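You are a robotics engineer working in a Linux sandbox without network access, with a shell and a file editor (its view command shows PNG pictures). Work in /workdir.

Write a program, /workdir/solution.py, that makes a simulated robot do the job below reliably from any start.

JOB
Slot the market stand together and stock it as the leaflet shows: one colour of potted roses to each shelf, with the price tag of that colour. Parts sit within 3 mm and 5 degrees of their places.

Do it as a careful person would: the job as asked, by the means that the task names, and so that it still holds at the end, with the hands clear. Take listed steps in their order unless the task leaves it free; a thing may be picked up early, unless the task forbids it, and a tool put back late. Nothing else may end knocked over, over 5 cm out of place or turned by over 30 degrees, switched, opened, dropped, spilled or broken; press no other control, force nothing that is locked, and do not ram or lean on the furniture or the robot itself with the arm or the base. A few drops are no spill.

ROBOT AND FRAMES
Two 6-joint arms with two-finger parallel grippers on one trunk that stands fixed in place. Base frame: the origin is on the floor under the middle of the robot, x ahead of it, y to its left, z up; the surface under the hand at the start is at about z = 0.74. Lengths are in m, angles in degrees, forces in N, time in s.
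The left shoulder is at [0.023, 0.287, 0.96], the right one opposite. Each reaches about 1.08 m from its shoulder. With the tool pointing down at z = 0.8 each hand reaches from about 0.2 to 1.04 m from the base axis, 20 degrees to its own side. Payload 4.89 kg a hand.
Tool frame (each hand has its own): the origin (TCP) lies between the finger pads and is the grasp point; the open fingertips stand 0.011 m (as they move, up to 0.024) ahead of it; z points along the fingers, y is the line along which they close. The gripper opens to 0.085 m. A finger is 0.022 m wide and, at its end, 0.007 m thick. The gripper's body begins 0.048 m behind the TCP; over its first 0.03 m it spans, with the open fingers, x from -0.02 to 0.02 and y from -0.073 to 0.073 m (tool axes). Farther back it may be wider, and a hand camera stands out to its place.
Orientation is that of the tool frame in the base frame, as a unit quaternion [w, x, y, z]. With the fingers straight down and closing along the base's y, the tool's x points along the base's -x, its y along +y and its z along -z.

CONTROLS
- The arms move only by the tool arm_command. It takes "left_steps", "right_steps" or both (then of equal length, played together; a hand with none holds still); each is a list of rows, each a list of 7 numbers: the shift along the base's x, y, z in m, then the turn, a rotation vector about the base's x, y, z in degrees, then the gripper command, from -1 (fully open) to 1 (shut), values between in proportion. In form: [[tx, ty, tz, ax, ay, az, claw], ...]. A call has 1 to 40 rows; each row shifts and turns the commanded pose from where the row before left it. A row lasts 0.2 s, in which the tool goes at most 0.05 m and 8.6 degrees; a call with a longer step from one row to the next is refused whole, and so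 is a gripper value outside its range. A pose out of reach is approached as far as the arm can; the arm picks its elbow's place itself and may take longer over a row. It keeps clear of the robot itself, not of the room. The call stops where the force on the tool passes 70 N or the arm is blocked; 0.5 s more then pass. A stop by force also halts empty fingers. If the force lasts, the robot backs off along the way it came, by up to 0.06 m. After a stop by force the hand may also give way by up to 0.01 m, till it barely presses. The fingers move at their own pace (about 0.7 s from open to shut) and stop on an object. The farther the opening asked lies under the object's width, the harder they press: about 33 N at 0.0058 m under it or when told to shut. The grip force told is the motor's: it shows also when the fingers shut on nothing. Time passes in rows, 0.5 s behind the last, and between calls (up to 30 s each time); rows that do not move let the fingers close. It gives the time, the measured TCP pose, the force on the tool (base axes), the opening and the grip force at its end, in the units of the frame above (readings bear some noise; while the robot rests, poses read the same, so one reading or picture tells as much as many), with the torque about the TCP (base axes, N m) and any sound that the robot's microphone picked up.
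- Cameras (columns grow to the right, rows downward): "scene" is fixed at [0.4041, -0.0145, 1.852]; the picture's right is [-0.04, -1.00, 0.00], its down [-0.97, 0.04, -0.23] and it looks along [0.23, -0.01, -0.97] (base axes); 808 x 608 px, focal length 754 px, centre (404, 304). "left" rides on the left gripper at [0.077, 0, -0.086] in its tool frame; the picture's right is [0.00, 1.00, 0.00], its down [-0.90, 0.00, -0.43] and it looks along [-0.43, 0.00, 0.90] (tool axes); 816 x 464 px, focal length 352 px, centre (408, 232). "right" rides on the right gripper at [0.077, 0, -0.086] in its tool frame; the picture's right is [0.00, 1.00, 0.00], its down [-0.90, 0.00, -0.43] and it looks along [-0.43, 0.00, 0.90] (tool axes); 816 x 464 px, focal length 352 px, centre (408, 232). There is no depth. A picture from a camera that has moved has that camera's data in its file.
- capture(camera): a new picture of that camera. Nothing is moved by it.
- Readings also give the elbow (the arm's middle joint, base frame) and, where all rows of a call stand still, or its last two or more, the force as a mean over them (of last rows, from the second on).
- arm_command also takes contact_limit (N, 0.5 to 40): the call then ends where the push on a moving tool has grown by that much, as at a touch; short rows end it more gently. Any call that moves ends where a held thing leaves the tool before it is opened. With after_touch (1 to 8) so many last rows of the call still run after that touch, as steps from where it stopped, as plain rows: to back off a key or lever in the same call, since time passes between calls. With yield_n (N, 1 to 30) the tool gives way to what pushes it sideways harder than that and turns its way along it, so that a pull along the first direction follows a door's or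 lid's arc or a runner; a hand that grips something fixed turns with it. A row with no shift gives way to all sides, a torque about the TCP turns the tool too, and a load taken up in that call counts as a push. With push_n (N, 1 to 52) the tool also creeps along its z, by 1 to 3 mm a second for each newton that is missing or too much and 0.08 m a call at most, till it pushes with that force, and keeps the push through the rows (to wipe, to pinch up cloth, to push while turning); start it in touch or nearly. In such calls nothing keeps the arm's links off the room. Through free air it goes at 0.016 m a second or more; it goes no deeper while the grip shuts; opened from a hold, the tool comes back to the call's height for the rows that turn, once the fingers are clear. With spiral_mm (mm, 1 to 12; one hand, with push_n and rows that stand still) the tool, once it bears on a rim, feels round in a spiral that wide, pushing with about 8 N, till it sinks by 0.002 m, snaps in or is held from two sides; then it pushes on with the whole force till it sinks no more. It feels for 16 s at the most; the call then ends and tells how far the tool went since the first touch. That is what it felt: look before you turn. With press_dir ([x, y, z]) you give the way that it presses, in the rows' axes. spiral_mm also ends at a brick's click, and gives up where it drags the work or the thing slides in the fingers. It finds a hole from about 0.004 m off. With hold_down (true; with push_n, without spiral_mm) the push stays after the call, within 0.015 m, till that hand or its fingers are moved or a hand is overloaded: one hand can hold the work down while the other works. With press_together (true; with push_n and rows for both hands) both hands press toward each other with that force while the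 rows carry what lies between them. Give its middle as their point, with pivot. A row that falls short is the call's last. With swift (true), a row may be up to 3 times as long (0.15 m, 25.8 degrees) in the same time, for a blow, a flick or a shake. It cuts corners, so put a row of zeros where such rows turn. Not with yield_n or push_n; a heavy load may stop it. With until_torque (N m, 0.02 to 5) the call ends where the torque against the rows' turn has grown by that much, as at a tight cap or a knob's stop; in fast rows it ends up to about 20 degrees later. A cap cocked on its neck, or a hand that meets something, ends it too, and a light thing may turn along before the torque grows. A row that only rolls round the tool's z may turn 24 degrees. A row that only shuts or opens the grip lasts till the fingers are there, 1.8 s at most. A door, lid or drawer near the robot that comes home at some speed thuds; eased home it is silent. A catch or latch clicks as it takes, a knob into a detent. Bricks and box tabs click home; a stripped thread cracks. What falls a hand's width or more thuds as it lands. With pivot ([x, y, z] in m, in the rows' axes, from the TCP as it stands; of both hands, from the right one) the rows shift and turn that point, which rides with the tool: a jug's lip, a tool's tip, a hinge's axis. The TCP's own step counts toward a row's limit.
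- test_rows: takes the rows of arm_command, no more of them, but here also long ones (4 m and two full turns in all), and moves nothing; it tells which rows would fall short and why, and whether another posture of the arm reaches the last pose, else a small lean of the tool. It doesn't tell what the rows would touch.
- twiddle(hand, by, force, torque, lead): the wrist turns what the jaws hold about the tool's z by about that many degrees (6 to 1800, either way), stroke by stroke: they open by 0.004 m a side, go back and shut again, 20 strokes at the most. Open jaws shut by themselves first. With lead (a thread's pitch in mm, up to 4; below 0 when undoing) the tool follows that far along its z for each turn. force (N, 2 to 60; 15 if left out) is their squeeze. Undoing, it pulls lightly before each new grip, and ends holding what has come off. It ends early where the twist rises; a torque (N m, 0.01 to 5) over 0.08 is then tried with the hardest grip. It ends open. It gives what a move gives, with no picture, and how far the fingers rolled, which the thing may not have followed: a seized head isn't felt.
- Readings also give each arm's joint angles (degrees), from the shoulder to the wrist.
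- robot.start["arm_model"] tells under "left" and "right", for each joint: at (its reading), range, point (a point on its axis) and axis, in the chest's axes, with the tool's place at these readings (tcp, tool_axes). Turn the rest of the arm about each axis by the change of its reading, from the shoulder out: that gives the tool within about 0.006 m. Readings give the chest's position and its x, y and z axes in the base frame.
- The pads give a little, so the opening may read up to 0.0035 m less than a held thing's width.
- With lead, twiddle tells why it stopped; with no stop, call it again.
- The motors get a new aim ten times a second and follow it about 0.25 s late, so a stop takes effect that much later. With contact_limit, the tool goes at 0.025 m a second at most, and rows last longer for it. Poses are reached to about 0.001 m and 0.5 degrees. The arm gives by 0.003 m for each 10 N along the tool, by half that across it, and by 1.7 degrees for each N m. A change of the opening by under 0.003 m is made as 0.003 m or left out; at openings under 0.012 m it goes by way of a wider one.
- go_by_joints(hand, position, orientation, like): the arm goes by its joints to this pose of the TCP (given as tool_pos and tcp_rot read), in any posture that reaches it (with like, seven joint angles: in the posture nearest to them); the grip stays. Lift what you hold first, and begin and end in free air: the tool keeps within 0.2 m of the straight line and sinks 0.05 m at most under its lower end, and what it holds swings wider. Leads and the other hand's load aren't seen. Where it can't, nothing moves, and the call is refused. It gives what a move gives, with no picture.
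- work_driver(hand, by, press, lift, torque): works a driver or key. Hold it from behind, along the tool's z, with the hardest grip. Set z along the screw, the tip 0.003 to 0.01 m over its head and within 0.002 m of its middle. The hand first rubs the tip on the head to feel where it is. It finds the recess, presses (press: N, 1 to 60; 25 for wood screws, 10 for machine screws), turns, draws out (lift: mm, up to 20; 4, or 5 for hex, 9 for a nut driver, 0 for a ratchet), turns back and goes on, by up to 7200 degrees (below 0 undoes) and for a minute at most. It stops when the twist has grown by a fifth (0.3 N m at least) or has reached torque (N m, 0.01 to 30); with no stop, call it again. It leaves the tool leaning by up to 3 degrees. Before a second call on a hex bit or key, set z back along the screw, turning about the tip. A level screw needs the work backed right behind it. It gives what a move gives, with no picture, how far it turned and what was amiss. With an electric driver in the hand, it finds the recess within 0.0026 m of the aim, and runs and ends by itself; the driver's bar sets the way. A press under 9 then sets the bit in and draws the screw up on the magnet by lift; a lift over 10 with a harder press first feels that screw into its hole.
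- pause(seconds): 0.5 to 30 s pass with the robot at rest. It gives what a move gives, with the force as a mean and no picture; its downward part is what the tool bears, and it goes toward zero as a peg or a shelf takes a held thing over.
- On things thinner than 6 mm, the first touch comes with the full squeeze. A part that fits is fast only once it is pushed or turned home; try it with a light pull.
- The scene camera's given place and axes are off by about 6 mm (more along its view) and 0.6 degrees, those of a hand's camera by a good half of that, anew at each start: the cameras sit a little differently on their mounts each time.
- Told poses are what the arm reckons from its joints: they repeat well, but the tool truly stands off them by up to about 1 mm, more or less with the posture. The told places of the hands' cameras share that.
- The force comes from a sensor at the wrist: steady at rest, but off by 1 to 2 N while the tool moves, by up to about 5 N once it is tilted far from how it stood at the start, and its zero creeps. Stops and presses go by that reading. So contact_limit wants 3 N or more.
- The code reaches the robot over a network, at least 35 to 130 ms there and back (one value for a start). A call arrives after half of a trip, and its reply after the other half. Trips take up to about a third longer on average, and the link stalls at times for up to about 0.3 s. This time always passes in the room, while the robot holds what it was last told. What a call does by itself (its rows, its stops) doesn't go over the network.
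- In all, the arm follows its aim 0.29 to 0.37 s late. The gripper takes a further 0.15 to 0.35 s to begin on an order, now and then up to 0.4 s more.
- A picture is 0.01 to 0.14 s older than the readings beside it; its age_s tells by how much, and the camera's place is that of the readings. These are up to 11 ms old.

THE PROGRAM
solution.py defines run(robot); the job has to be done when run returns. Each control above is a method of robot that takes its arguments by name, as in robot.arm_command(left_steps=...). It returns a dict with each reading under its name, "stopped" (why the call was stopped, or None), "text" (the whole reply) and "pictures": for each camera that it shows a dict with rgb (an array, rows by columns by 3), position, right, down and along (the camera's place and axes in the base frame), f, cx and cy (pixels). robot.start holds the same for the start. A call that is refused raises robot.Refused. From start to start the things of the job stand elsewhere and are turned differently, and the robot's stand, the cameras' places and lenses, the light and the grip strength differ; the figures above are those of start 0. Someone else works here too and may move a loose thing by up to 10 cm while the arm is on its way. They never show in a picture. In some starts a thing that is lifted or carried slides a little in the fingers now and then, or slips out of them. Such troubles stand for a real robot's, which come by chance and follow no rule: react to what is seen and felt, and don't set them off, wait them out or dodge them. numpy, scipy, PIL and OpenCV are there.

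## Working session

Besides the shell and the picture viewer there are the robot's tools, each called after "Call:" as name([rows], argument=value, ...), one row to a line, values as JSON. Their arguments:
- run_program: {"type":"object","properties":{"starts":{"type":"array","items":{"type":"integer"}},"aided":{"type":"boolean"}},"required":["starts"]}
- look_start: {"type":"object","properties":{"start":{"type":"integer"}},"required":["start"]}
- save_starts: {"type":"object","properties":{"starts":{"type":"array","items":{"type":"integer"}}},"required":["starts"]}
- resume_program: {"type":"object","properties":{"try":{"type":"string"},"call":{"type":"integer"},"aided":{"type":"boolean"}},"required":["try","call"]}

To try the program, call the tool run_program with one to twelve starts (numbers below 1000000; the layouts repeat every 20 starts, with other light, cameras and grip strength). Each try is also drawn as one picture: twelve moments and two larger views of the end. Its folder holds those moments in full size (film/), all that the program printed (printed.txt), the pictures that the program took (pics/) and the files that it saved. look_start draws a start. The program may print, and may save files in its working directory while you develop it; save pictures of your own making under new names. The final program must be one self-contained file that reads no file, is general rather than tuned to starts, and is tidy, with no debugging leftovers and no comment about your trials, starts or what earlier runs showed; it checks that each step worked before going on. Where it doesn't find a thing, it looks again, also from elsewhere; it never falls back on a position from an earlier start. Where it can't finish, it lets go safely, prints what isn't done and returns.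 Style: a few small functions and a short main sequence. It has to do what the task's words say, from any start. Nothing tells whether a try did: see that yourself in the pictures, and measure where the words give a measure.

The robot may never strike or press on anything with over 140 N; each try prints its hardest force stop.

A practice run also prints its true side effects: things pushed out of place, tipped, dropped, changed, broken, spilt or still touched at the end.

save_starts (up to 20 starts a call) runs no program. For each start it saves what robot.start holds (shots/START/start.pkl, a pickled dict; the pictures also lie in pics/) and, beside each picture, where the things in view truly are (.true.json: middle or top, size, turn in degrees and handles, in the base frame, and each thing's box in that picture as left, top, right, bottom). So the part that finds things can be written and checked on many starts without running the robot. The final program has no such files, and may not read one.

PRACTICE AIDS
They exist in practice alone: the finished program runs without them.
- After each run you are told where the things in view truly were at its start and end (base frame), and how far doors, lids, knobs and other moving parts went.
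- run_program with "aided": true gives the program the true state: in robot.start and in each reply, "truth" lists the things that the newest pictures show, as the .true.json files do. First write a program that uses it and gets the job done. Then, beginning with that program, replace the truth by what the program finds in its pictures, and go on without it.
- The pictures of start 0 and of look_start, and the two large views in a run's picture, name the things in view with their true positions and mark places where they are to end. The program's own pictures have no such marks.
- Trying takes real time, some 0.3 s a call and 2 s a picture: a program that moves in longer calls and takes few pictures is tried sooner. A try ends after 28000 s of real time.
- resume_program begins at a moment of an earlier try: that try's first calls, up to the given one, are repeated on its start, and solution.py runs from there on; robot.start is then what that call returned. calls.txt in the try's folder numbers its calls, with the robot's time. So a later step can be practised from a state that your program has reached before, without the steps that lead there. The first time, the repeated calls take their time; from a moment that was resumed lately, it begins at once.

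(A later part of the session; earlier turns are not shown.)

```bash
cd /workdir; cat src/10_geometry.py src/20_vision.py
```

```text
import contextlib
import itertools
from collections import namedtuple

import cv2
import numpy as np
from scipy.spatial import cKDTree
from scipy.spatial.transform import Rotation

MM = 0.001
TABLE = 0.74
TRAY = TABLE + 0.018


# ---------------------------------------------------------------- poses

def shift(x=0.0, y=0.0, z=0.0):
    T = np.eye(4)
    T[:3, 3] = x, y, z
    return T


def turn(axis, degrees):
    T = np.eye(4)
    T[:3, :3] = Rotation.from_euler(axis, degrees, degrees=True).as_matrix()
    return T


def at(x=0.0, y=0.0, z=0.0, spin=0.0):
    """The pose at a point given in mm, turned about z."""
    return shift(x * MM, y * MM, z * MM) @ turn('z', spin)


def nudge(six):
    """The pose for a shift (m) and a rotation vector (degrees)."""
    T = shift(*six[:3])
    T[:3, :3] = Rotation.from_rotvec(six[3:], degrees=True).as_matrix()
    return T


def as_six(T):
    return np.r_[T[:3, 3], Rotation.from_matrix(T[:3, :3]).as_rotvec(degrees=True)]


def step_to(a, b):
    """The shift and the turn, in the base's axes, that take pose a to pose b."""
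    return np.r_[b[:3, 3] - a[:3, 3], as_six(b @ inv(a))[3:]]


def stepped(T, step):
    return shift(*T[:3, 3]) @ nudge(step) @ shift(*-T[:3, 3]) @ T


def raised(T, height):
    return shift(z=height) @ T


def at_height(T, z):
    return raised(T, z - T[2, 3])


def apply(T, points):
    return np.asarray(points, float) @ T[:3, :3].T + T[:3, 3]


def middle(shape, T):
    return apply(T, (shape.points.min(0) + shape.points.max(0)) / 2)


def resting(shape, T, z):
    """The pose, turned as T is, in which a shape rests at this height with its middle over the origin."""
    return shift(*-middle(shape, T)[:2], z - apply(T, shape.points)[:, 2].min()) @ T


def overlap(shape, a, b):
    """Whether a shape at two poses shares so much of its edges that both must be one thing."""
    return np.mean(cKDTree(apply(a, shape.points)).query(apply(b, shape.points))[0] < 5 * MM) > 0.35


def distance(a, b):
    return np.linalg.norm(np.subtract(a, b), axis=-1)


def unit(v):
    return v / np.maximum(np.linalg.norm(v, axis=-1, keepdims=True), 1e-12)


inv = np.linalg.inv
SAME, DOWN = np.eye(4), turn('y', 180)


# ---------------------------------------------------------------- shapes of the kit (mm)

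def box(u0, u1, v0, v1):
    return [(u0, v0), (u1, v0), (u1, v1), (u0, v1)]


def slot(u, v, du, dv):
    return box(u - du / 2, u + du / 2, v - dv / 2, v + dv / 2)[::-1]


def disc(u, v, radius, count=28):
    return [(u + radius * np.cos(a), v + radius * np.sin(a)) for a in np.arange(count) * 2 * np.pi / count]


def rounded(du, dv, radius):
    corners = [(1, 1), (-1, 1), (-1, -1), (1, -1)]
    return [(su * (du / 2 - radius) + radius * np.cos(a), sv * (dv / 2 - radius) + radius * np.sin(a))
            for k, (su, sv) in enumerate(corners) for a in np.linspace(k, k + 1, 5) * np.pi / 2]


class Plate:
    """A part cut from sheet: an outline and holes in the sheet's (u, v), between two depths w.

    `axes` names the part's axes that u, v and w run along. Cut edges are dark and faces are light;
    `pale` tells which stretches of the outline are light as well. `labels` lie on both faces and count as dark.
    """

    def __init__(self, rings, depths, axes='xyz', pale=lambda u, v: False, labels=(), pitch=2.5):
        rings = [np.array(ring, float) * MM for ring in rings]
        self.depths = np.array(depths, float) * MM
        self.basis = np.eye(3)[['xyz'.index(a) for a in axes]]
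        self.starts = np.vstack(rings)
        self.ends = np.vstack([np.roll(ring, -1, 0) for ring in rings])
        rows = [row for ring in rings for row in self._edge_samples(ring, pale, pitch * MM)]
        rows += [(point, tangent, face, face, inward, -inward, (True, False)) for label in labels
                 for point, tangent, face, _, inward, _, _ in self._edge_samples(np.array(label) * MM, pale, pitch * MM)
                 if face[2]]
        vectors = np.array([row[:6] for row in rows]) @ self.basis
        self.points, self.tangents = vectors[:, 0], vectors[:, 1]
        self.normals, self.inwards = vectors[:, 2:4], vectors[:, 4:6]
        self.light = np.array([row[6] for row in rows])

    def _edge_samples(self, ring, pale, pitch):
        """Points on the edges, each with its tangent and the normal, inward way and tone of its two faces."""
        w = np.array([0.0, 0.0, 1.0])
        corners = np.c_[ring, np.zeros(len(ring))]
        for a, b, c in zip(corners, np.roll(corners, -1, 0), np.roll(corners, -2, 0)):
            t, t2, length = unit(b - a), unit(c - b), np.linalg.norm(b - a)
            out, tone = np.cross(t, w), pale(*(a + b)[:2] / 2 / MM)
            count = int(np.clip(length / pitch, 1, 8 + length / (4 * pitch)))
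            for s, (depth, up) in itertools.product((np.arange(count) + 1) / (count + 1), zip(self.depths, (-1, 1))):
                yield a + s * (b - a) + depth * w, t, up * w, out, -out, -up * w, (True, tone)
            if t @ t2 < 0.5:
                for s in (0.35, 0.5, 0.65):
                    depth = self.depths @ (s, 1 - s)
                    yield b + depth * w, w, out, np.cross(t2, w), -t, t2, (tone, pale(*(b + c)[:2] / 2 / MM))

    def hides(self, eye, points):
        """Which points the part hides from the eye; all in the part's frame."""
        eye, points = self.basis @ eye, points @ self.basis.T
        ray = points - eye
        reach = 1 - 0.6 * MM / np.linalg.norm(ray, axis=1)
        span = (self.depths - eye[2]) / np.where(np.abs(ray[:, 2:]) < 1e-9, 1e-9, ray[:, 2:])
        near, far = np.maximum(span.min(1), 0), np.minimum(span.max(1), reach)
        covered = np.zeros(len(points), bool)
        through = near < far
        p = (eye[:2] + ray[:, :2] * near[:, None])[through, None]
        d = (ray[:, :2] * (far - near)[:, None])[through, None]
        a, e = self.starts - p, self.ends - self.starts
        det = d[..., 0] * e[:, 1] - d[..., 1] * e[:, 0] + 1e-18
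        along_ray = (a[..., 0] * e[:, 1] - a[..., 1] * e[:, 0]) / det
        along_edge = (a[..., 0] * d[..., 1] - a[..., 1] * d[..., 0]) / det
        met = (along_edge >= 0) & (along_edge < 1) & (along_ray > 0)
        covered[through] = (met.sum(1) % 2 == 1) | (met & (along_ray < 1)).any(1)
        return covered


class Group:
    """Several parts, each with its pose, taken as one rigid shape."""

    def __init__(self, parts):
        self.parts = parts
        self.points = np.vstack([apply(T, shape.points) for shape, T in parts])
        self.tangents, self.normals, self.inwards = (
            np.vstack([getattr(shape, name) @ T[:3, :3].T for shape, T in parts])
            for name in ('tangents', 'normals', 'inwards'))
        self.light = np.vstack([shape.light for shape, _ in parts])

    def hides(self, eye, points):
        return hidden(self.parts, eye, points)


def hidden(things, eye, points):
    """Which points any of the things, each a shape with its pose, hides from the eye."""
    covered = np.zeros(len(points), bool)
    for shape, T in things:
        covered[~covered] = shape.hides(apply(inv(T), eye), apply(inv(T), points[~covered]))
    return covered


SIDE_X = 110
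FOOT_SLOT_Y = (-50, 50)
STEP_Y, STEP_Z = (-62, -12, 38), (26, 62, 98)
POST_Y, POST_Z = 76, 170
HOLE_X, TAG_X = (-74, -21, 32), 78


def side_outline():
    ring = [(-87, 0)]
    for y in FOOT_SLOT_Y:
        ring += [(y - 15, 0), (y - 15, -12), (y + 15, -12), (y + 15, 0)]
    ring += [(89, 0), (89, POST_Z), (POST_Y + 3.1, POST_Z), (POST_Y + 3.1, POST_Z - 14), (POST_Y - 3.1, POST_Z - 14),
             (POST_Y - 3.1, POST_Z), (63, POST_Z)]
    for y, z in zip(STEP_Y[::-1], STEP_Z[::-1]):
        ring += [(y + 25, z), (y + 10, z), (y + 10, z + 6.5), (y - 10, z + 6.5), (y - 10, z), (y - 25, z)]
    return ring


def sign_top(x):
    return 36 + 12 * np.sqrt(1 - (x / 126) ** 2)


def sign_outline():
    ring = [(-126, 0)]
    for x in (-SIDE_X, SIDE_X):
        ring += [(x - 3.2, 0), (x - 3.2, 10), (x + 3.2, 10), (x + 3.2, 0)]
    return ring + [(126, 0)] + [(x, sign_top(x)) for x in np.linspace(126, -126, 29)]


def on_side_tab(u, v):
    return v < -1 or any(abs(u - y) < 11 and v > z + 1 for y, z in zip(STEP_Y, STEP_Z))


FOOT = Plate([rounded(256, 196, 8)] + [slot(x, y, 6.2, 30.2) for x in (-SIDE_X, SIDE_X) for y in FOOT_SLOT_Y], (-18, 0))
SIDE = Plate([side_outline()], (-3, 3), 'yzx', on_side_tab)
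SHELF = Plate([rounded(252, 45, 4), slot(-SIDE_X, 0, 6.5, 20.5), slot(SIDE_X, 0, 6.5, 20.5), slot(TAG_X, 0, 20.3, 3.3)]
              + [disc(x, 0, 13.9)[::-1] for x in HOLE_X], (0, 6))
SIGN = Plate([sign_outline()], (-3, 3), 'xzy')
TAG = Plate([box(-18, 18, 0, 28)], (-1.5, 1.5), 'xzy', lambda u, v: True, [slot(0, 15, 25.9, 16.3)], pitch=1.5)
ROSE = Group([(Plate([disc(0, 0, radius, 16)], heights), SAME)
              for radius, heights in ((12, (0, 10)), (16, (18, 26)), (14.5, (35, 45)))])
ROSE_HEAD = 36 * MM


# ---------------------------------------------------------------- the gripper's shape

CAMERA_MOUNT = at(77, 0, -86) @ turn('y', -25.53) @ turn('z', 90)
BODY_BOXES = np.array([[(-20, 20), (-73, 73), (-80, -48)], [(-42, 42), (-42, 42), (-190, -75)],
                       [(-56, 97), (-24, 24), (-120, -78)], [(-46, 46), (-46, 46), (-290, -190)]]) * MM


def finger_reach(gap):
    """How far the fingertips stand ahead of the grasp point at this opening."""
    return np.sqrt(57.15 ** 2 - (gap / MM / 2 - 4.9) ** 2) * MM - 0.0328


def finger_boxes(gap):
    """Boxes round both fingers at this opening, in the tool's frame: (box, axis, low or high)."""
    tip, half = finger_reach(gap) / MM, gap / MM / 2
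    one = np.array([[(-11, 11), (half, half + 7), (tip - 6, tip)],
                    [(-11, 11), (half, half + 13), (tip - 39, tip - 6)],
                    [(-15, 15), (half, half + 30), (tip - 59, tip - 39)],
                    [(-20, 20), (0.6 * half, min(half + 45, 73)), (-62, tip - 59)]])
    other = one.copy()
    other[:, 1] = -one[:, 1, ::-1]
    return np.vstack([one, other]) * MM


def gripper_boxes(gap):
    return np.vstack([finger_boxes(gap), BODY_BOXES])


def lowest(boxes, T, way=(0, 0, 1)):
    """For each box at this pose of the tool, the least coordinate that it has along a direction."""
    return way @ T[:3, 3] + (boxes * (way @ T[:3, :3])[:, None]).min(2).sum(1)


# ---------------------------------------------------------------- pictures

TINTS = {'red': lambda r, g, b: r - np.maximum(g, b),
         'yellow': lambda r, g, b: np.minimum(r, g) - b,
         'purple': lambda r, g, b: b - g}


class View:
    """A picture with its camera. `lens` is that camera's mounting error, shared by all its pictures.

    For a hand's camera, the tool's place and opening are given: the tool's reading then fixes the camera's place.
    """

    def __init__(self, picture, lens=np.zeros(6), tcp=None, gap=None):
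        self.rgb = np.asarray(picture['rgb'], np.float32)
        self.told = shift(*picture['position'])
        axes = np.column_stack([picture['right'], picture['down'], picture['along']])
        self.told[:3, :3] = Rotation.from_matrix(axes).as_matrix()
        self.f, self.centre = picture['f'], np.array([picture['cx'], picture['cy']]) - 0.5
        self.lens, self.tones = lens, {}
        self.free = np.zeros(self.rgb.shape[:2], np.uint8)
        self.free[2:-6, 2:-2] = 1
        if tcp is not None:
            self.tool = self.told @ inv(CAMERA_MOUNT)
            self.tool[:3, 3] = tcp
            self.told = self.tool @ CAMERA_MOUNT
            for block in finger_boxes(gap) + (-0.7 * MM, 0.7 * MM):
                pixels = self.project(apply(self.tool, list(itertools.product(*block))))
                cv2.fillConvexPoly(self.free, cv2.convexHull(pixels.round().astype(np.int32)), 0)

    @property
    def pose(self):
        return self.told @ nudge(self.lens)

    @property
    def eye(self):
        return self.pose[:3, 3]

    def tone(self, colour):
        """An image in which things of this colour are bright; about 0 to 1."""
        if colour not in self.tones:
            rgb = cv2.GaussianBlur(self.rgb, (0, 0), 0.8)
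            if colour in TINTS:
                image = TINTS[colour](*rgb.transpose(2, 0, 1)) / (rgb.max(2) + 8)
            elif colour == 'white':
                rgb *= (0.84, 0.91, 1)  # the pots' white is a warm one, and the trays' grey a cool one
                image = (rgb.min(2) / 255) ** 2.2 * (rgb.min(2) / (rgb.max(2) + 1)) ** 2
            else:
                image = cv2.GaussianBlur(((self.rgb[..., 1:] / 255) ** 2.2).mean(2), (0, 0), 0.7)
            self.tones[colour] = image
        return self.tones[colour]

    def project(self, points, pose=None):
        local = apply(inv(self.pose if pose is None else pose), points)
        return self.centre + self.f * local[..., :2] / np.maximum(local[..., 2:], 1e-3)

    def rays(self, pixels):
        flat = (np.asarray(pixels, float) - self.centre) / self.f
        return unit(np.concatenate([flat, np.ones_like(flat[..., :1])], -1) @ self.pose[:3, :3].T)

    def steepness(self, points):
        return unit(self.eye - points)[..., 2]

    def sample(self, colour, pixels):
        """The tone at these pixels; nan outside the picture and on the fingers."""
        grid = np.clip(pixels, -9, 9999).astype(np.float32).reshape(len(pixels), -1, 2)
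        values = cv2.remap(self.tone(colour), grid, None, cv2.INTER_LINEAR)
        values[cv2.remap(self.free, grid, None, cv2.INTER_NEAREST) == 0] = np.nan
        return values.reshape(pixels.shape[:-1])


def contrast(inside, outside, colour):
    return inside - outside if colour in TINTS else (inside - outside) / (inside + outside + 0.03)


def best_views(views, points, count=4):
    """The views that show most of these points from near and from above."""
    def merit(view):
        shown = ~np.isnan(view.sample('wood', view.project(points)))
        return np.mean(shown * view.steepness(points) / distance(view.eye, points))
    return sorted(views, key=merit)[-count:]


# ---------------------------------------------------------------- fitting a shape's edges to pictures

def visible_edges(view, shape, T, colour, others):
    """The shape's edge points in sight, their normals in the picture and the sign of the contrast due there."""
    eye = apply(inv(T), view.eye)
    facing = np.einsum('nfk,nk->nf', shape.normals, unit(eye - shape.points)) > 0.02
    keep = facing.any(1) & ~(facing.all(1) & (shape.light[:, 0] == shape.light[:, 1]))
    keep[keep] = ~hidden([(shape, T), *others], view.eye, apply(T, shape.points[keep]))
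    index = np.flatnonzero(keep)
    face = np.where(facing[index, 0], 0, 1)
    points = shape.points[index]
    pixels = view.project(apply(T, points))
    along = unit(view.project(apply(T, points + MM * shape.tangents[index])) - pixels)
    inward = view.project(apply(T, points + MM * shape.inwards[index, face])) - pixels
    across = along[:, ::-1] * (1, -1)
    across *= np.where((across * inward).sum(1) < 0, -1, 1)[:, None]
    sign = np.where(shape.light[index, face], 1, -1)
    if colour not in TINTS:
        shaded = shape.normals[index, face] @ T[2, :3] < 0.7
        sign[shaded & (sign > 0) & ~facing[index].all(1)] = 0
    return points, pixels, across, sign


def match_edges(view, shape, T, colour, others, reach):
    """For each edge point in sight, the best edge within `reach` pixels across it, and that edge's strength.

    From close by, a coloured thing's edges are taken by brightness, since those of its tint shift with the background.
    """
    points, pixels, across, sign = visible_edges(view, shape, T, colour, others)
    if not len(points):
        return points, pixels, across, np.zeros(0)
    due = np.ones(len(points), bool)
    if colour in TINTS and reach <= 2:
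        outer, inner = (view.sample(colour, pixels + way * across) for way in (-1.5, 1.5))
        due, colour, sign = sign * (inner - outer) > 0.02, 'wood', 0 * sign
    steps = np.arange(-reach - 1, reach + 1.25, 0.5)
    lines = pixels[:, None, None] + steps[:, None, None] * across[:, None, None] \
        + np.array([-1.0, 0, 1])[:, None] * (across[:, ::-1] * (1, -1))[:, None, None]
    profile = view.sample(colour, lines).mean(2)
    seen = ~np.isnan(profile).any(1)
    points, pixels, across, sign, due, profile = (a[seen] for a in (points, pixels, across, sign, due, profile))
    slope = profile[:, 2:] - profile[:, :-2]
    if colour not in TINTS:
        slope /= 2 * profile.mean(1, keepdims=True) + 0.03
    strength = np.where(sign[:, None] == 0, np.abs(slope), sign[:, None] * slope)
    steps = steps[1:-1]
    peak = (strength[:, 1:-1] >= strength[:, :-2]) & (strength[:, 1:-1] > strength[:, 2:])
    best = 1 + (peak * strength[:, 1:-1] * np.exp(-0.7 * (steps[1:-1] / reach) ** 2)).argmax(1)
    rows = np.arange(len(best))
    before, top, after = (strength[rows, best + k] for k in (-1, 0, 1))
    offset = steps[best] + 0.25 * np.clip((after - before) / np.maximum(2 * top - before - after, 1e-6), -1, 1)
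    return points, pixels + offset[:, None] * across, across, np.where(peak[rows, best - 1] & due, top, 0)


def solve(residuals, x, spread, weight, tolerance, rounds=3):
    """Robust least squares from x on; `spread` tells how far each unknown is expected to lie from zero."""
    x, free = x.copy(), np.flatnonzero(spread)
    for _ in range(rounds):
        r = residuals(x)
        J = np.column_stack([(residuals(x + 1e-4 * spread * np.eye(len(x))[k]) - r) / 1e-4 for k in free])
        w = weight / (1 + (r / tolerance) ** 2) ** 2
        step = np.linalg.solve(J.T @ (J * w[:, None]) + np.eye(len(free)), -J.T @ (w * r) - x[free] / spread[free])
        x[free] += step * spread[free]
    return x


def fit(views, shape, guess, spread, colour='wood', others=(), reaches=(8, 5, 3, 2, 2), frame=None, lens_spread=(0,) * 6):
    """Refine a shape's pose on its edges. Returns the share of its edges in sight that were found, and the pose.

    `spread` gives the guess's doubt along and about the base's axes, or those of `frame` (mm, degrees).
    With `lens_spread` the camera's mounting error is refined as well.
    """
    frame = shift(*middle(shape, guess)) if frame is None else frame
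    local = inv(frame) @ guess
    spread = np.r_[spread, lens_spread] * np.tile([MM, MM, MM, 1, 1, 1], 2)
    x = np.r_[np.zeros(6), views[0].lens]
    for reach in reaches:
        found = [match_edges(view, shape, frame @ nudge(x[:6]) @ local, colour, others, reach) for view in views]
        strength = np.concatenate([f[3] for f in found])
        if len(strength) < 15:
            return 0.0, guess

        def residuals(x):
            T = frame @ nudge(x[:6]) @ local
            poses = [view.told @ nudge(x[6:]) if spread[6:].any() else view.pose for view in views]
            return np.concatenate([((view.project(apply(T, points), pose) - pixels) * across).sum(1)
                                   for view, pose, (points, pixels, across, _) in zip(views, poses, found)])

        x = solve(residuals, x, spread, np.clip(strength / 0.15, 0, 1) ** 2, 0.6 * reach)
        views[0].lens[:] = x[6:]
    return float(np.mean((np.abs(residuals(x)) < 1.0) & (strength > 0.03))), frame @ nudge(x[:6]) @ local


def surest(fits):
    return max(fits, key=lambda pair: pair[0], default=(0.0, None))


# ---------------------------------------------------------------- searching the table

def contrast_maps(views, colour, xs, ys, z):
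    """Over a level grid, the mean contrast across an edge for each of 16 ways that it may face."""
    grid = np.stack([*np.meshgrid(xs, ys, indexing='ij'), np.full((len(xs), len(ys)), z)], -1)
    total, count = np.zeros((2, 8) + grid.shape[:2], np.float32)
    for view in views:
        image = view.sample(colour, view.project(grid))
        image[view.steepness(grid) < 0.6] = np.nan
        for k in range(8):
            dx, dy = np.cos(k * np.pi / 8), np.sin(k * np.pi / 8)
            inside, outside = (cv2.warpAffine(image, np.array([[1, 0, -s * dy], [0, 1, -s * dx]]), image.shape[::-1])
                               for s in (1, -1))
            step = np.clip(contrast(inside, outside, colour) / 0.3, -1, 1)
            total[k] += np.nan_to_num(step)
            count[k] += ~np.isnan(step)
    mean = total / np.maximum(count, min(len(views), 2))
    return np.vstack([mean, -mean])


def upper_edges(shape, rest):
    """A hundred points on the edges of the faces that look up, and the way toward the lighter side at each."""
    index, face = np.nonzero(shape.normals @ rest[2, :3] > 0.85)
    some = np.linspace(0, len(index) - 1, 100).astype(int)
    index, face = index[some], face[some]
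    lighter = shape.inwards[index, face] @ rest[:3, :3].T * np.where(shape.light[index, face], 1, -1)[:, None]
    return apply(rest, shape.points[index]), np.degrees(np.arctan2(lighter[:, 1], lighter[:, 0]))


def search(views, shape, rests, area, colour='wood', count=8, cell=3 * MM):
    """Likely poses, the best first, of a shape that rests in one of these ways, shifted over the area and turned."""
    edges = [upper_edges(shape, rest) for rest in rests]
    radius = max(np.linalg.norm(points[:, :2], axis=1).max() for points, _ in edges)
    pad = int(radius / cell) + 2
    xs, ys = (np.arange(low - pad * cell, high + pad * cell, cell) for low, high in area)
    n, m = len(xs) - 2 * pad, len(ys) - 2 * pad
    maps, peaks = {}, []
    for rest, (points, lighter) in zip(rests, edges):
        levels = np.round(points[:, 2] / cell).astype(int)
        maps.update({k: contrast_maps(views, colour, xs, ys, k * cell) for k in set(levels) - set(maps)})
        best, best_yaw = np.zeros((2, n, m), np.float32)
        for yaw in np.arange(0, 360, np.degrees(1.3 * cell / radius)):
            cells = pad + np.round(apply(turn('z', yaw), points)[:, :2] / cell).astype(int)
            score = np.zeros((n, m), np.float32)
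            for (i, j), k, way in zip(cells, levels, np.round((lighter + yaw) / 22.5).astype(int) % 16):
                score += maps[k][way, i:i + n, j:j + m]
            best_yaw[score > best] = yaw
            best = np.maximum(best, score)
        for _ in range(count):
            i, j = np.unravel_index(best.argmax(), best.shape)
            peaks.append((best[i, j], shift(xs[pad + i], ys[pad + j]) @ turn('z', best_yaw[i, j]) @ rest))
            for u, v in [(0, 0), *np.round(apply(turn('z', best_yaw[i, j]), points)[:, :2] / cell)]:
                cv2.circle(best, (int(j + v), int(i + u)), 5, 0, -1)
    return [T for _, T in sorted(peaks, key=lambda peak: -peak[0])[:count]]


def patches(view, colour, least=40):
    """The patches of this colour that are wholly in sight: the ray to each, and its two half axes in radians."""
    mask = cv2.morphologyEx(((view.tone(colour) > 0.48) * view.free).astype(np.uint8), cv2.MORPH_CLOSE, np.ones((3, 3)))
    _, labels, stats, _ = cv2.connectedComponentsWithStats(mask)
    rim = cv2.erode(view.free, np.ones((3, 3))) == 0
    found = []
    for k in set(np.flatnonzero(stats[:, cv2.CC_STAT_AREA] > least)) - set(labels[rim]):
        rays = view.rays(np.argwhere(labels == k)[:, ::-1])
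        weights = (rays @ view.pose[:3, 2]) ** 3
        variances = np.linalg.eigvalsh(np.cov(rays.T, aweights=weights))
        found.append((unit(weights @ rays), 2 * np.sqrt(np.abs(variances[:0:-1]))))
    return found


def meeting_point(eyes, rays):
    across = np.eye(3) - np.einsum('ni,nj->nij', rays, rays)
    return np.linalg.solve(across.sum(0), np.einsum('nij,nj->i', across, eyes))


def spots(views, colour, least, most):
    """Points over the table where several views see a patch whose half axes lie between these sizes (mm)."""
    sights = [(view.eye, *patch) for view in views for patch in patches(view, colour)]
    if len(sights) < 2:
        return []
    eyes, rays, sizes = map(np.array, zip(*sights))

    def witnesses(point):
        size = sizes * distance(point, eyes)[:, None] / MM
        miss = np.linalg.norm(np.cross(point - eyes, rays), axis=1)
        return set(np.flatnonzero((miss < 3.5 * MM) & (size > least).all(1) & (size < most).all(1)))

    pairs = [list(pair) for pair in itertools.combinations(range(len(rays)), 2)]
    points = [meeting_point(eyes[pair], rays[pair]) for pair in pairs if rays[pair[0]] @ rays[pair[1]] < 0.99]
    groups = [witnesses(point) for point in points if TABLE - 0.005 < point[2] < TABLE + 0.2]
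    found = []
    while groups and len(best := max(groups, key=len)) > 1:
        found.append(meeting_point(eyes[list(best)], rays[list(best)]))
        groups = [group for group in groups if not group & best]
    return found


def table_end(view, side):
    """How far out to this side the view shows the table's wood."""
    xs, ys = np.arange(0.56, 0.9, 0.02), np.arange(-0.2, 1.0, 0.005)
    grid = np.stack(np.broadcast_arrays(xs, side * ys[:, None], TABLE), -1)
    tone = view.sample('yellow', view.project(grid))
    seen = (~np.isnan(tone)).sum(1) > 2
    profile = np.nanmedian(tone[seen], axis=1)
    return ys[seen][profile > 0.7 * np.percentile(profile, 85)].max()
```

```bash
cd /workdir; cat src/30_hand.py src/40_kinds.py
```

```text
# ---------------------------------------------------------------- arms

LINK_RADIUS = 0.07
WIDE = 0.085
STILL = np.zeros(6)
GRAIN = np.repeat([0.5 * MM, 0.35], 3)  # how far the arm's coarse steps alone leave it off its aim


class Trouble(Exception):
    """A step that did not work. `spot` is the place to look at before trying again."""

    def __init__(self, text, spot=None):
        super().__init__(text)
        self.spot = spot


class Chain:
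    """An arm's kinematics, for telling beforehand whether it reaches a pose and where its joints then are."""

    def __init__(self, model, start):
        chest = shift(*start['chest position'])
        chest[:3, :3] = np.transpose(start['chest axes'])
        used = [k for k, axis in enumerate(model['axis']) if any(axis)]
        self.home, self.limits = np.array(model['at'])[used], np.array(model['range'])[used]
        self.limits[2, 0], self.limits[4] = 10, (15, 165)  # short of a straight elbow and a straight wrist
        self.points = apply(chest, model['point'])[used]
        self.axes = unit(np.array(model['axis'])[used] @ chest[:3, :3].T)
        self.tool = shift(*model['tcp'])
        self.tool[:3, :3] = Rotation.from_matrix(np.transpose(model['tool_axes'])).as_matrix()
        self.tool = chest @ self.tool

    def forward(self, angles):
        """The tool's pose at these joint angles, and the joints' places and axes."""
        T, points, axes = np.eye(4), [], []
        turns = Rotation.from_rotvec(self.axes * (angles - self.home)[:, None], degrees=True).as_matrix()
        for point, axis, R in zip(self.points, self.axes, turns):
            points.append(apply(T, point))
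            axes.append(T[:3, :3] @ axis)
            joint = shift(*(point - R @ point))
            joint[:3, :3] = R
            T = T @ joint
        return T @ self.tool, np.array(points), np.array(axes)

    def solve(self, target):
        """Joint angles for a pose, in the arm's present posture; None if it is out of reach."""
        angles = self.home.copy()
        for _ in range(30):
            T, points, axes = self.forward(angles)
            error = np.r_[target[:3, 3] - T[:3, 3], Rotation.from_matrix(target[:3, :3] @ T[:3, :3].T).as_rotvec()]
            if np.abs(error).max() < 2e-4:
                angles[-1] = (angles[-1] + 180) % 360 - 180
                return angles
            J = np.hstack([np.cross(axes, T[:3, 3] - points), axes]).T
            step = np.degrees(J.T @ np.linalg.solve(J @ J.T + 1e-4 * np.eye(6), error))
            angles += step * min(1, 30 / max(np.abs(step[:-1]).max(), 1))
        return None


class Hand:
    """One arm with its gripper and camera.

    `aim` is the commanded pose, which the arm follows in coarse steps. `bound` is how far out to its side the table
    is known to go; a wall may stand beyond. `load` is the kind of thing in the fingers, `origin` and `grasp` where
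    and how it was taken, and `held` its pose in the tool's frame.
    """

    def __init__(self, robot, name):
        self.robot, self.name, self.side = robot, name, 1 if name == 'left' else -1
        self.chain = Chain(robot.start['arm_model'][name], robot.start)
        self.lens, self.claw = np.zeros(6), -1.0
        self.load = self.origin = self.grasp = self.held = None
        self.bound = (self.side * self.chain.points[:, 1]).max() + LINK_RADIUS
        self._read(robot.start)
        self.aim = self.pose

    def _read(self, reply):
        w, x, y, z = reply[self.name + '_tcp_rot']
        self.pose = shift(*reply[self.name + '_tool_pos'])
        self.pose[:3, :3] = Rotation.from_quat([x, y, z, w]).as_matrix()
        self.gap = reply[self.name + '_finger_gap']

    def _links(self, angles):
        joints = self.chain.forward(angles)[1][2:]
        return np.linspace(joints[:-1], joints[1:], 8).reshape(-1, 3)

    def outmost(self, target):
        """How far out to its side the arm comes at a pose."""
        angles = self.chain.solve(target)
        arm = 0 if angles is None else (self.side * self._links(angles)[:, 1]).max() + LINK_RADIUS
        return max(arm, -lowest(BODY_BOXES, target, (0, -self.side, 0)).min())

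    def ease(self, target, cloud=None):
        """The least room, in degrees, that the joints have left at a pose.

        It is negative where the pose is out of reach, or takes the arm past the bound, to the table, to the trunk,
        to where the other hand is parked or into the cloud.
        """
        angles = self.chain.solve(target)
        if angles is None:
            return -1.0
        links = self._links(angles)
        inboard = any(((links[:, 0] < x) & (self.side * links[:, 1] < y)).any() for x, y in ((0.24, 0.2), (0.54, -0.15)))
        crowded = cloud is not None and cloud.query(links)[0].min() < LINK_RADIUS
        if inboard or crowded or links[:, 2].min() < TABLE + 0.06 or self.outmost(target) > self.bound:
            return -1.0
        return min(*(angles - self.chain.limits[:, 0]), *(self.chain.limits[:, 1] - angles))

    def path(self, a, b, pace):
        """The poses, row by row, on the straight line from a to b; in a wide turn the joints move evenly."""
        stops = [a, b]
        if np.linalg.norm(step_to(a, b)[3:]) > 40:
            ends = self.chain.solve(a), self.chain.solve(b)
            if ends[0] is not None and ends[1] is not None:
                for share in (0.25, 0.5, 0.75):
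                    stops.insert(-1, self.chain.forward(ends[0] + share * (ends[1] - ends[0]))[0])
                    stops[-2][:3, 3] = (a + share * (b - a))[:3, 3]
        poses = []
        for start, end in zip(stops, stops[1:]):
            leg = step_to(start, end)
            count = int(np.ceil(max(np.linalg.norm(leg[:3]) / pace, np.linalg.norm(leg[3:]) / 8.4) - 1e-6))
            poses += [stepped(start, leg * (k + 1) / count) for k in range(count)]
        return poses

    def send(self, steps, **options):
        """Play rows of shifts and turns with the present grip. Returns why the call was stopped, if it was."""
        for k in range(0, len(steps), 40):
            rows = [[*map(float, step), self.claw] for step in steps[k:k + 40]]
            reply = self.robot.arm_command(**{self.name + '_steps': rows}, **options)
            self._read(reply)
            for step in steps[k:k + 40]:
                self.aim = stepped(self.aim, step)
            lag = step_to(self.aim, self.pose)
            if reply['stopped'] or np.linalg.norm(lag[:3]) > 5 * MM:
                self.aim = self.pose
            elif len(steps) > 6 and not options:
                self.aim = stepped(self.aim, lag - 0.85 * np.clip(lag, -GRAIN, GRAIN))
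            if self.load and not self.holds():
                spot, self.load = middle(self.load.shape, self.pose @ self.held), None
                raise Trouble('it slipped out of the fingers', spot)
            if reply['stopped']:
                return reply['stopped']
        return None

    def go(self, *targets, pace=0.045, **options):
        """Move through the poses, `pace` metres a row at most, and stand for a row at each."""
        steps = []
        for a, b in zip((self.aim, *targets), targets):
            poses = [a] + self.path(a, b, pace)
            steps += [step_to(*pair) for pair in zip(poses, poses[1:])] + [STILL] * (len(poses) > 1)
        return self.send(steps, **options)

    def grip(self, gap, wait=True):
        """Set the opening, now or with the next move."""
        claw = float(np.clip(1 - 2 * gap / WIDE, -1, 1))
        changed, self.claw = claw != self.claw, claw
        if changed and wait:
            self.send([STILL])

    def holds(self):
        return -self.load.squeeze / 2 < self.gap - self.grasp.width < 2.5 * MM

    def release(self):
        """Let go and draw the fingers back."""
        self.load = None
        self.grip(self.grasp.opening)
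        self.go(self.aim @ at(z=-35), pace=0.012)

    def look(self):
        return View(self.robot.capture(camera=self.name)['pictures'][self.name], self.lens, self.pose[:3, 3], self.gap)


def viewpoint(point, reach, yaw, lean):
    """The tool pose whose camera looks at a point from this far; `lean` tips the view toward the horizon."""
    tool = turn('z', yaw) @ turn('y', -lean) @ DOWN
    camera = tool @ CAMERA_MOUNT
    return shift(*(point - reach * camera[:3, 2] - camera[:3, 3])) @ turn('z', yaw) @ at(30) @ turn('y', -lean) @ DOWN


# ---------------------------------------------------------------- the kinds of things, and how each is seen and held

AREA = (0.40, 1.05), (-0.80, 0.70)
NEARBY = 0.13
SURE = 0.56
Grasp = namedtuple('Grasp', 'cost pose width opening spare floor')


def grasps(frames, tilts, bites, width, opening, least, floor=-99, corner=0):
    """Ways to take a thing, as poses of the tool in its frame. Frames and bites come the best first; lengths in mm.

    The fingers close along a frame's y onto its origin, and the tool is tilted about that line. The tips go past it
    by a bite, or by `least` if something stops them. Over the thing's seat they must stay above `floor`.
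    `corner` shifts them sideways, so that they take hold with a corner.
    """
    return [Grasp(0.3 * i + abs(tilt) / 25 + j,
                  frame @ turn('y', tilt) @ at(np.sign(tilt) * corner, 0, finger_reach(width * MM) / MM - bite) @ DOWN,
                  *np.array([width, opening, bite - least, floor]) * MM)
            for (i, frame), tilt, (j, bite) in itertools.product(enumerate(frames), tilts, enumerate(bites))]


class Board:
    """A flat part of the kit, known by its edges.

    It is laid out with its origin at height `rest`, and `faces` are its turns when it lies flat. It looks the same when
    turned by its `twins`. It goes `depth` into its seat, and has found its way in when it is under `slack` over it.
    `play` is the doubt about its pose in the fingers, and `swings` the angles by which it may have turned in them.
    """

    colour, squeeze, lookout = 'wood', 6 * MM, (0.05, 0.08)
    play, swings = (0.6, 0.5, 0.3, 0.3, 0.3, 0.7), ()

    def __init__(self, name, shape, rest, faces=(), twins=(), depth=0, slack=0, holds=()):
        self.name, self.shape, self.rest, self.faces, self.twins = name, shape, rest, faces, [SAME, *twins]
        self.depth, self.slack, self.grasps, self.marks = depth * MM, slack * MM, holds, shape.points

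    def _fit(self, views, guess, spread, others, **options):
        views = best_views(views, apply(guess, self.shape.points))
        return fit(views, self.shape, guess, spread, self.colour, others, **options)

    def _guesses(self, views, rests, area, count):
        return search(views, self.shape, rests, area, self.colour, count)

    def _sure(self, fits):
        return [T for share, T in sorted(fits, key=lambda pair: -pair[0]) if share > SURE]

    def find(self, views, others, area=AREA):
        """Poses, the surest first, at which the views show such a thing as it was laid out."""
        guesses = self._guesses(views, [shift(z=self.rest)], area, 8)
        return [at_height(T, self.rest) for T in self._sure(self._fit(views, T, (5, 5, 1, 0, 0, 3), others) for T in guesses)]

    def find_near(self, views, others, spot):
        """Poses of such things near a spot: as laid out, lying flat, or leaning."""
        area = np.add.outer(spot[:2], (-NEARBY, NEARBY))
        yield from self.find(views, others, area)
        level = [resting(self.shape, face, z) for face in self.faces for z in np.arange(TABLE, TRAY + 0.05, 0.009)]
        leaning = [resting(self.shape, turn('xy', (roll, pitch)) @ face, z) for face in self.faces for z in (TABLE, TRAY)
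                   for roll in (0, -9, 9, -20, 20) for pitch in (0, -4, 4, -8, 8, -13, 13, -19, 19)]
        for rests in (level, leaning):
            yield from self._sure(self._fit(views, T, (5, 5, 5, 4, 4, 3), others, reaches=(12, 8, 5, 3, 2, 2))
                                  for T in self._guesses(views, rests, area, 16))

    def confirm(self, view, guess, others):
        """The thing's pose, if the view shows it about where it was; else None."""
        share, T = self._fit([view], guess, (2, 2, 0.5, 0, 0, 1), others)
        return at_height(T, guess[2, 3]) if share > 0.5 else None

    def over_seat(self, views, seat, others):
        """The thing's pose, if the views show it in its seat or somewhat over it; else None."""
        fits = [self._fit(views, raised(seat, height), (1, 1, 2, 1, 1, 1), others) for height in (0, 5 * MM, 10 * MM)]
        return next(iter(self._sure((share + 0.05 * (k == 0), T) for k, (share, T) in enumerate(fits))), None)

    def in_hand(self, view, held):
        """The thing's pose in the tool's frame, which is about `held` unless it has slid; None if it is not seen there."""
        def sighted(slip, spread=(2, 0.5, 2, 0.4, 3, 0.7)):
            return self._fit([view], view.tool @ slip @ held, spread, (), frame=view.tool)

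        (share, T), slid = sighted(SAME, self.play), sighted(SAME)
        if slid[0] > share - 0.02 and middle(self.shape, slid[1])[2] < middle(self.shape, T)[2] - 2 * MM:
            share, T = slid
        if share < 0.9:
            ways = [(0, 0, 1), -view.tool[2, :3] * (1, 0, 1)][:1 + (view.tool[2, 2] > -0.95)]
            slips = [at(*np.multiply(way, far)) for way in ways for far in range(0, 24, 3)]
            slid = surest(map(sighted, slips + [at(z=17) @ turn('y', angle) @ at(z=-17) for angle in self.swings]))
            share, T = slid if slid[0] > share + 0.1 else (share, T)
        return inv(view.tool) @ T if share > 0.45 else None


class Sign(Board):
    """The sign. Only its short ends tell its place along its length."""

    def _guesses(self, views, rests, area, count):
        return [T @ at(x) for T in super()._guesses(views, rests, area, count) for x in (0, -14, 14)]


class Tag(Board):
    """A price tag: a coloured plate round a white label. It is taken by its ends, as the sign stands close behind it."""

    lookout, lying = (0, 0.035), [resting(TAG, turn('xz', (90, yaw)), 0) for yaw in (0, 180, 45, 135, -45, -135, 90, -90)]
    play, swings = (1, 0.5, 0.4, 0.3, 2, 0.7), range(-35, 36, 7)
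    regrasps = (grasps([at(z=22), at(z=22, spin=180)], (0, -15, 15, -30, 30), (8,), 3, 16, 2)
                + grasps([at(z=21, spin=90)], (45, -45, 60), (2.5,), 36, 43, 0, corner=10)
                + grasps([at(z=16, spin=way) @ turn('y', way) for way in (90, -90)], (0,), (2,), 36, 43, 0))
    border = np.array([(x, 0, z) for x in (-15.7, -8, 0, 8, 15.7) for z in (3.4, 14, 25.6) if abs(x) > 8 or z != 14]) * MM
    label = np.array([(x, 0, z) for x in (-11, 11) for z in (9, 21)]) * MM

    def __init__(self, colour):
        super().__init__(colour + ' tag', TAG, TRAY, twins=[turn('z', 180)], depth=10, slack=3, holds=(
            grasps([at(z=22, spin=90), at(z=22, spin=-90)], (0, -15, 15, -30), (6, 2), 36, 41, 1, floor=21)))
        self.colour = colour

    def _tone(self, views, T, points, colour):
        tones = np.concatenate([view.sample(colour, view.project(apply(T, points))) for view in views])
        return np.nansum(tones) / max(np.sum(~np.isnan(tones)), 1)

    def _fit(self, views, guess, spread, others, **options):
        """As for any board, but a tag counts only in its own colour."""
        share, T = super()._fit(views, guess, spread, others, **options)
        views = best_views(views, apply(T, self.border))
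        tones = {colour: self._tone(views, T, self.border, colour) for colour in TINTS}
        return share * (tones.pop(self.colour) > max(tones.values()) + 0.1), T

    def find_near(self, views, others, spot):
        """Poses of such a tag near a spot, turned in any way."""
        for point in spots(views, self.colour, (15, 0), (30, 25)):
            guesses = [shift(*point) @ turn('xz', (lean, yaw)) @ at(z=-14) for lean in range(0, 121, 30) for yaw in range(0, 360, 10)]
            guesses.sort(key=lambda T: self._tone(views, T, self.label, self.colour) - self._tone(views, T, self.border, self.colour))
            yield from self._sure(self._fit(views, T, (3, 3, 3, 12, 12, 8), others) for T in guesses[:12])[:1]
        yield from self.find(views, others, np.add.outer(spot[:2], (-NEARBY, NEARBY)))


class Rose:
    """A potted rose, known by its coloured head and white pot. It is taken gently by the pot's collar."""

    shape, squeeze, depth, slack, lookout, swings = ROSE, 3 * MM, 18 * MM, 15.5 * MM, (0, 0.035), ()
    marks, twins = np.array([(0, 0, 0), (0, 0, ROSE_HEAD)]), [turn('z', yaw) for yaw in range(0, 360, 18)]
    fallen = [turn('yz', (lean, yaw)) for lean in (90, 60) for yaw in range(0, 360, 4)]
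    lying = [resting(ROSE, turn('zyz', (90, -90, yaw)), 0) for yaw in (0, -40, 40, -80, 80)]
    regrasps = grasps([at(z=22, spin=90)], (0, -25, 25, -42, 50, -70, 70, -90, 90, -110, 110), (11, 5), 32, 42, 1)
    grasps = (grasps([at(z=22, spin=spin) for spin in (90, -90, 54, 126)], (0, -20, 20), (11, 5), 32, 42, 1, floor=19.5)
              + grasps([at(z=22, spin=spin) for spin in (90, -90)], (-42, 50), (5,), 32, 42, 1, floor=19.5))

    def __init__(self, colour):
        self.name, self.colour = colour + ' rose', colour

    def find(self, views, others):
        """Poses at which the views show such a rose standing on a tray."""
        heads = spots(views, self.colour, (11.5, 10), (18.5, 17.5))
        return [shift(*head[:2], TRAY) for head in heads if abs(head[2] - ROSE_HEAD - TRAY) < 5 * MM]

    def find_near(self, views, others, spot):
        """Poses of such roses near a spot: standing, leaning or lying."""
        tags = [middle(TAG, T) for shape, T in others if shape is TAG]
        for head in spots(views, self.colour, (11.5, 6), (18.5, 17.5)):
            if distance(head[:2], spot[:2]) < NEARBY and all(distance(head, tag) > 0.015 for tag in tags):
                upright = abs(head[2] - ROSE_HEAD - TRAY) < 4 * MM
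                T = shift(*head) @ (SAME if upright else self._attitude(views, head)) @ shift(z=-ROSE_HEAD)
                gap = min(apply(T, self.shape.points)[:, 2].min() - (TABLE, TRAY), key=abs)
                seen = self._sightings(views, raised(T, -gap) if abs(gap) < 6 * MM else T)
                if len(seen) > 1 and head[2] > TABLE + 0.009:
                    yield np.median(seen, axis=0)

    def _attitude(self, views, head):
        """The turn about its head at which a fallen pot stands out bright in the views; none if it does nowhere."""
        axes, scores = np.array([T[:3, 2] for T in self.fallen]), []
        for view in views:
            span = np.linspace(-50, 50, 51) * MM * view.f / distance(head, view.eye)
            pixels = view.project(head) + np.array(list(itertools.product(span, span)))
            white = view.sample('white', pixels)
            rays, white = view.rays(pixels[~np.isnan(white)]), white[~np.isnan(white)]
            to_head, to_collar, to_pot = (np.linalg.norm(np.cross((head - back * MM * axes - view.eye)[:, None], rays), axis=2) / MM
                                          for back in (0, 14, 26))
            beyond = np.minimum(to_collar - 15, to_pot - 12)
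            inside, around = (beyond < 0) & (to_head > 17), (beyond > 3) & (beyond < 9) & (to_head > 20)
            if len(white) > 1600:
                scores.append(contrast(inside @ white / (inside.sum(1) + 5), (around @ white ** 2 / (around.sum(1) + 1)) ** 0.5, 'white'))
        score = np.mean(scores or [0 * axes[:, 0]], axis=0)
        return self.fallen[score.argmax()] if score.max() > 0.32 or head[2] < TABLE + 0.026 else SAME

    def confirm(self, view, guess, others):
        """The guess, shifted level to where the view shows a head; None if none is near."""
        axis, weights, misses = guess[:3, 2], np.array([1, 1, 6]), []
        from_above = axis @ unit(view.eye - guess[:3, 3]) > 0.8  # the petals' rim, which is higher, then gives the outline
        head = apply(guess, (0, 0, ROSE_HEAD + 2 * MM * from_above))
        reach = distance(head, view.eye)
        for ray, size in patches(view, self.colour):
            (long, short), along = size * reach / MM, ray @ axis
            behind_pot = along > -0.3
            if 11 < long < 20 and short > (3.5 if behind_pot else 8):
                covered = behind_pot * max(np.hypot(10, 10.5 * along) - short, 0) * MM
                ray = ray - unit(axis - along * ray) * covered / reach
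                misses.append(view.eye - head + ray * ((head - view.eye) @ (ray * weights)) / (ray @ (ray * weights)))
        best = min(misses, key=np.linalg.norm, default=None)
        return None if best is None or np.linalg.norm(best) > 5 * MM else shift(*best[:2]) @ guess

    def _sightings(self, views, guess):
        return [T for T in (self.confirm(view, guess, ()) for view in views) if T is not None]

    def over_seat(self, views, seat, others):
        """The rose's pose, if the views show its head about where it is due; else None."""
        seen = self._sightings(views, seat)
        return np.median(seen, axis=0) if seen else None

    def in_hand(self, view, held):
        return held


FOOT_BOARD = Board('foot', FOOT, TRAY)
SIDE_BOARD = Board('side', SIDE, TRAY, [turn('y', 90), turn('y', -90)], depth=12, slack=2.5, holds=(
    grasps([at(0, 29, 90, spin=90)], (0, -15, 15, -30), (10,), 6, 20, 4)
    + grasps([at(0, POST_Y, 118, spin) for spin in (0, 180)], (45, -45, 60, -60), (4,), 26, 38, 1, corner=10)))
SHELF_BOARD = Board('shelf', SHELF, TRAY + 0.012, [SAME], [at(z=6) @ turn('x', 180)], depth=8, slack=1.8, holds=(
    grasps([at(x, 0, 3, spin) for x in (0, -40, 40) for spin in (0, 180)], (0, -15, 15, -30, 30), (12, 3), 45, 58, 0)))
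SIGN_BOARD = Sign('sign', SIGN, TRAY, [turn('x', 90)], [turn('z', 180)], depth=24, slack=2.5, holds=(
    grasps([at(spin=spin) @ at(-48, 0, 30) for spin in (0, 180)], (0, -15, 15, -30, 30), (10,), 6, 20, 2)
    + grasps([at(z=24) @ turn('zx', (spin, 90)) for spin in (0, 180)], (0,), (3,), 48, 56, 0, floor=-36)))
COLOURS = 'purple', 'red', 'yellow'
ROSES = {colour: Rose(colour) for colour in COLOURS}
TAGS = {colour: Tag(colour) for colour in COLOURS}

# The leaflet's steps in their order: each thing, and its place in the frame of the foot.
SHELVES = [at(0, y, z) for y, z in zip(STEP_Y, STEP_Z)]
FRAME = [(SIDE_BOARD, at(x)) for x in (-SIDE_X, SIDE_X)] + [(SHELF_BOARD, T) for T in SHELVES] \
    + [(SIGN_BOARD, at(0, POST_Y, POST_Z - 24))]
# A tag goes in as early as it can, since it may jolt its shelf; the rose next to it has to come first.
STOCK = [(TAGS[colour], shelf @ at(x, 0, 6)) if x == TAG_X else (ROSES[colour], shelf @ at(x, 0, -12))
         for colour, shelf in zip(COLOURS, SHELVES[::-1]) for x in (HOLE_X[2], TAG_X, HOLE_X[1], HOLE_X[0])]
KINDS = list(dict.fromkeys(kind for kind, _ in FRAME + STOCK))
```

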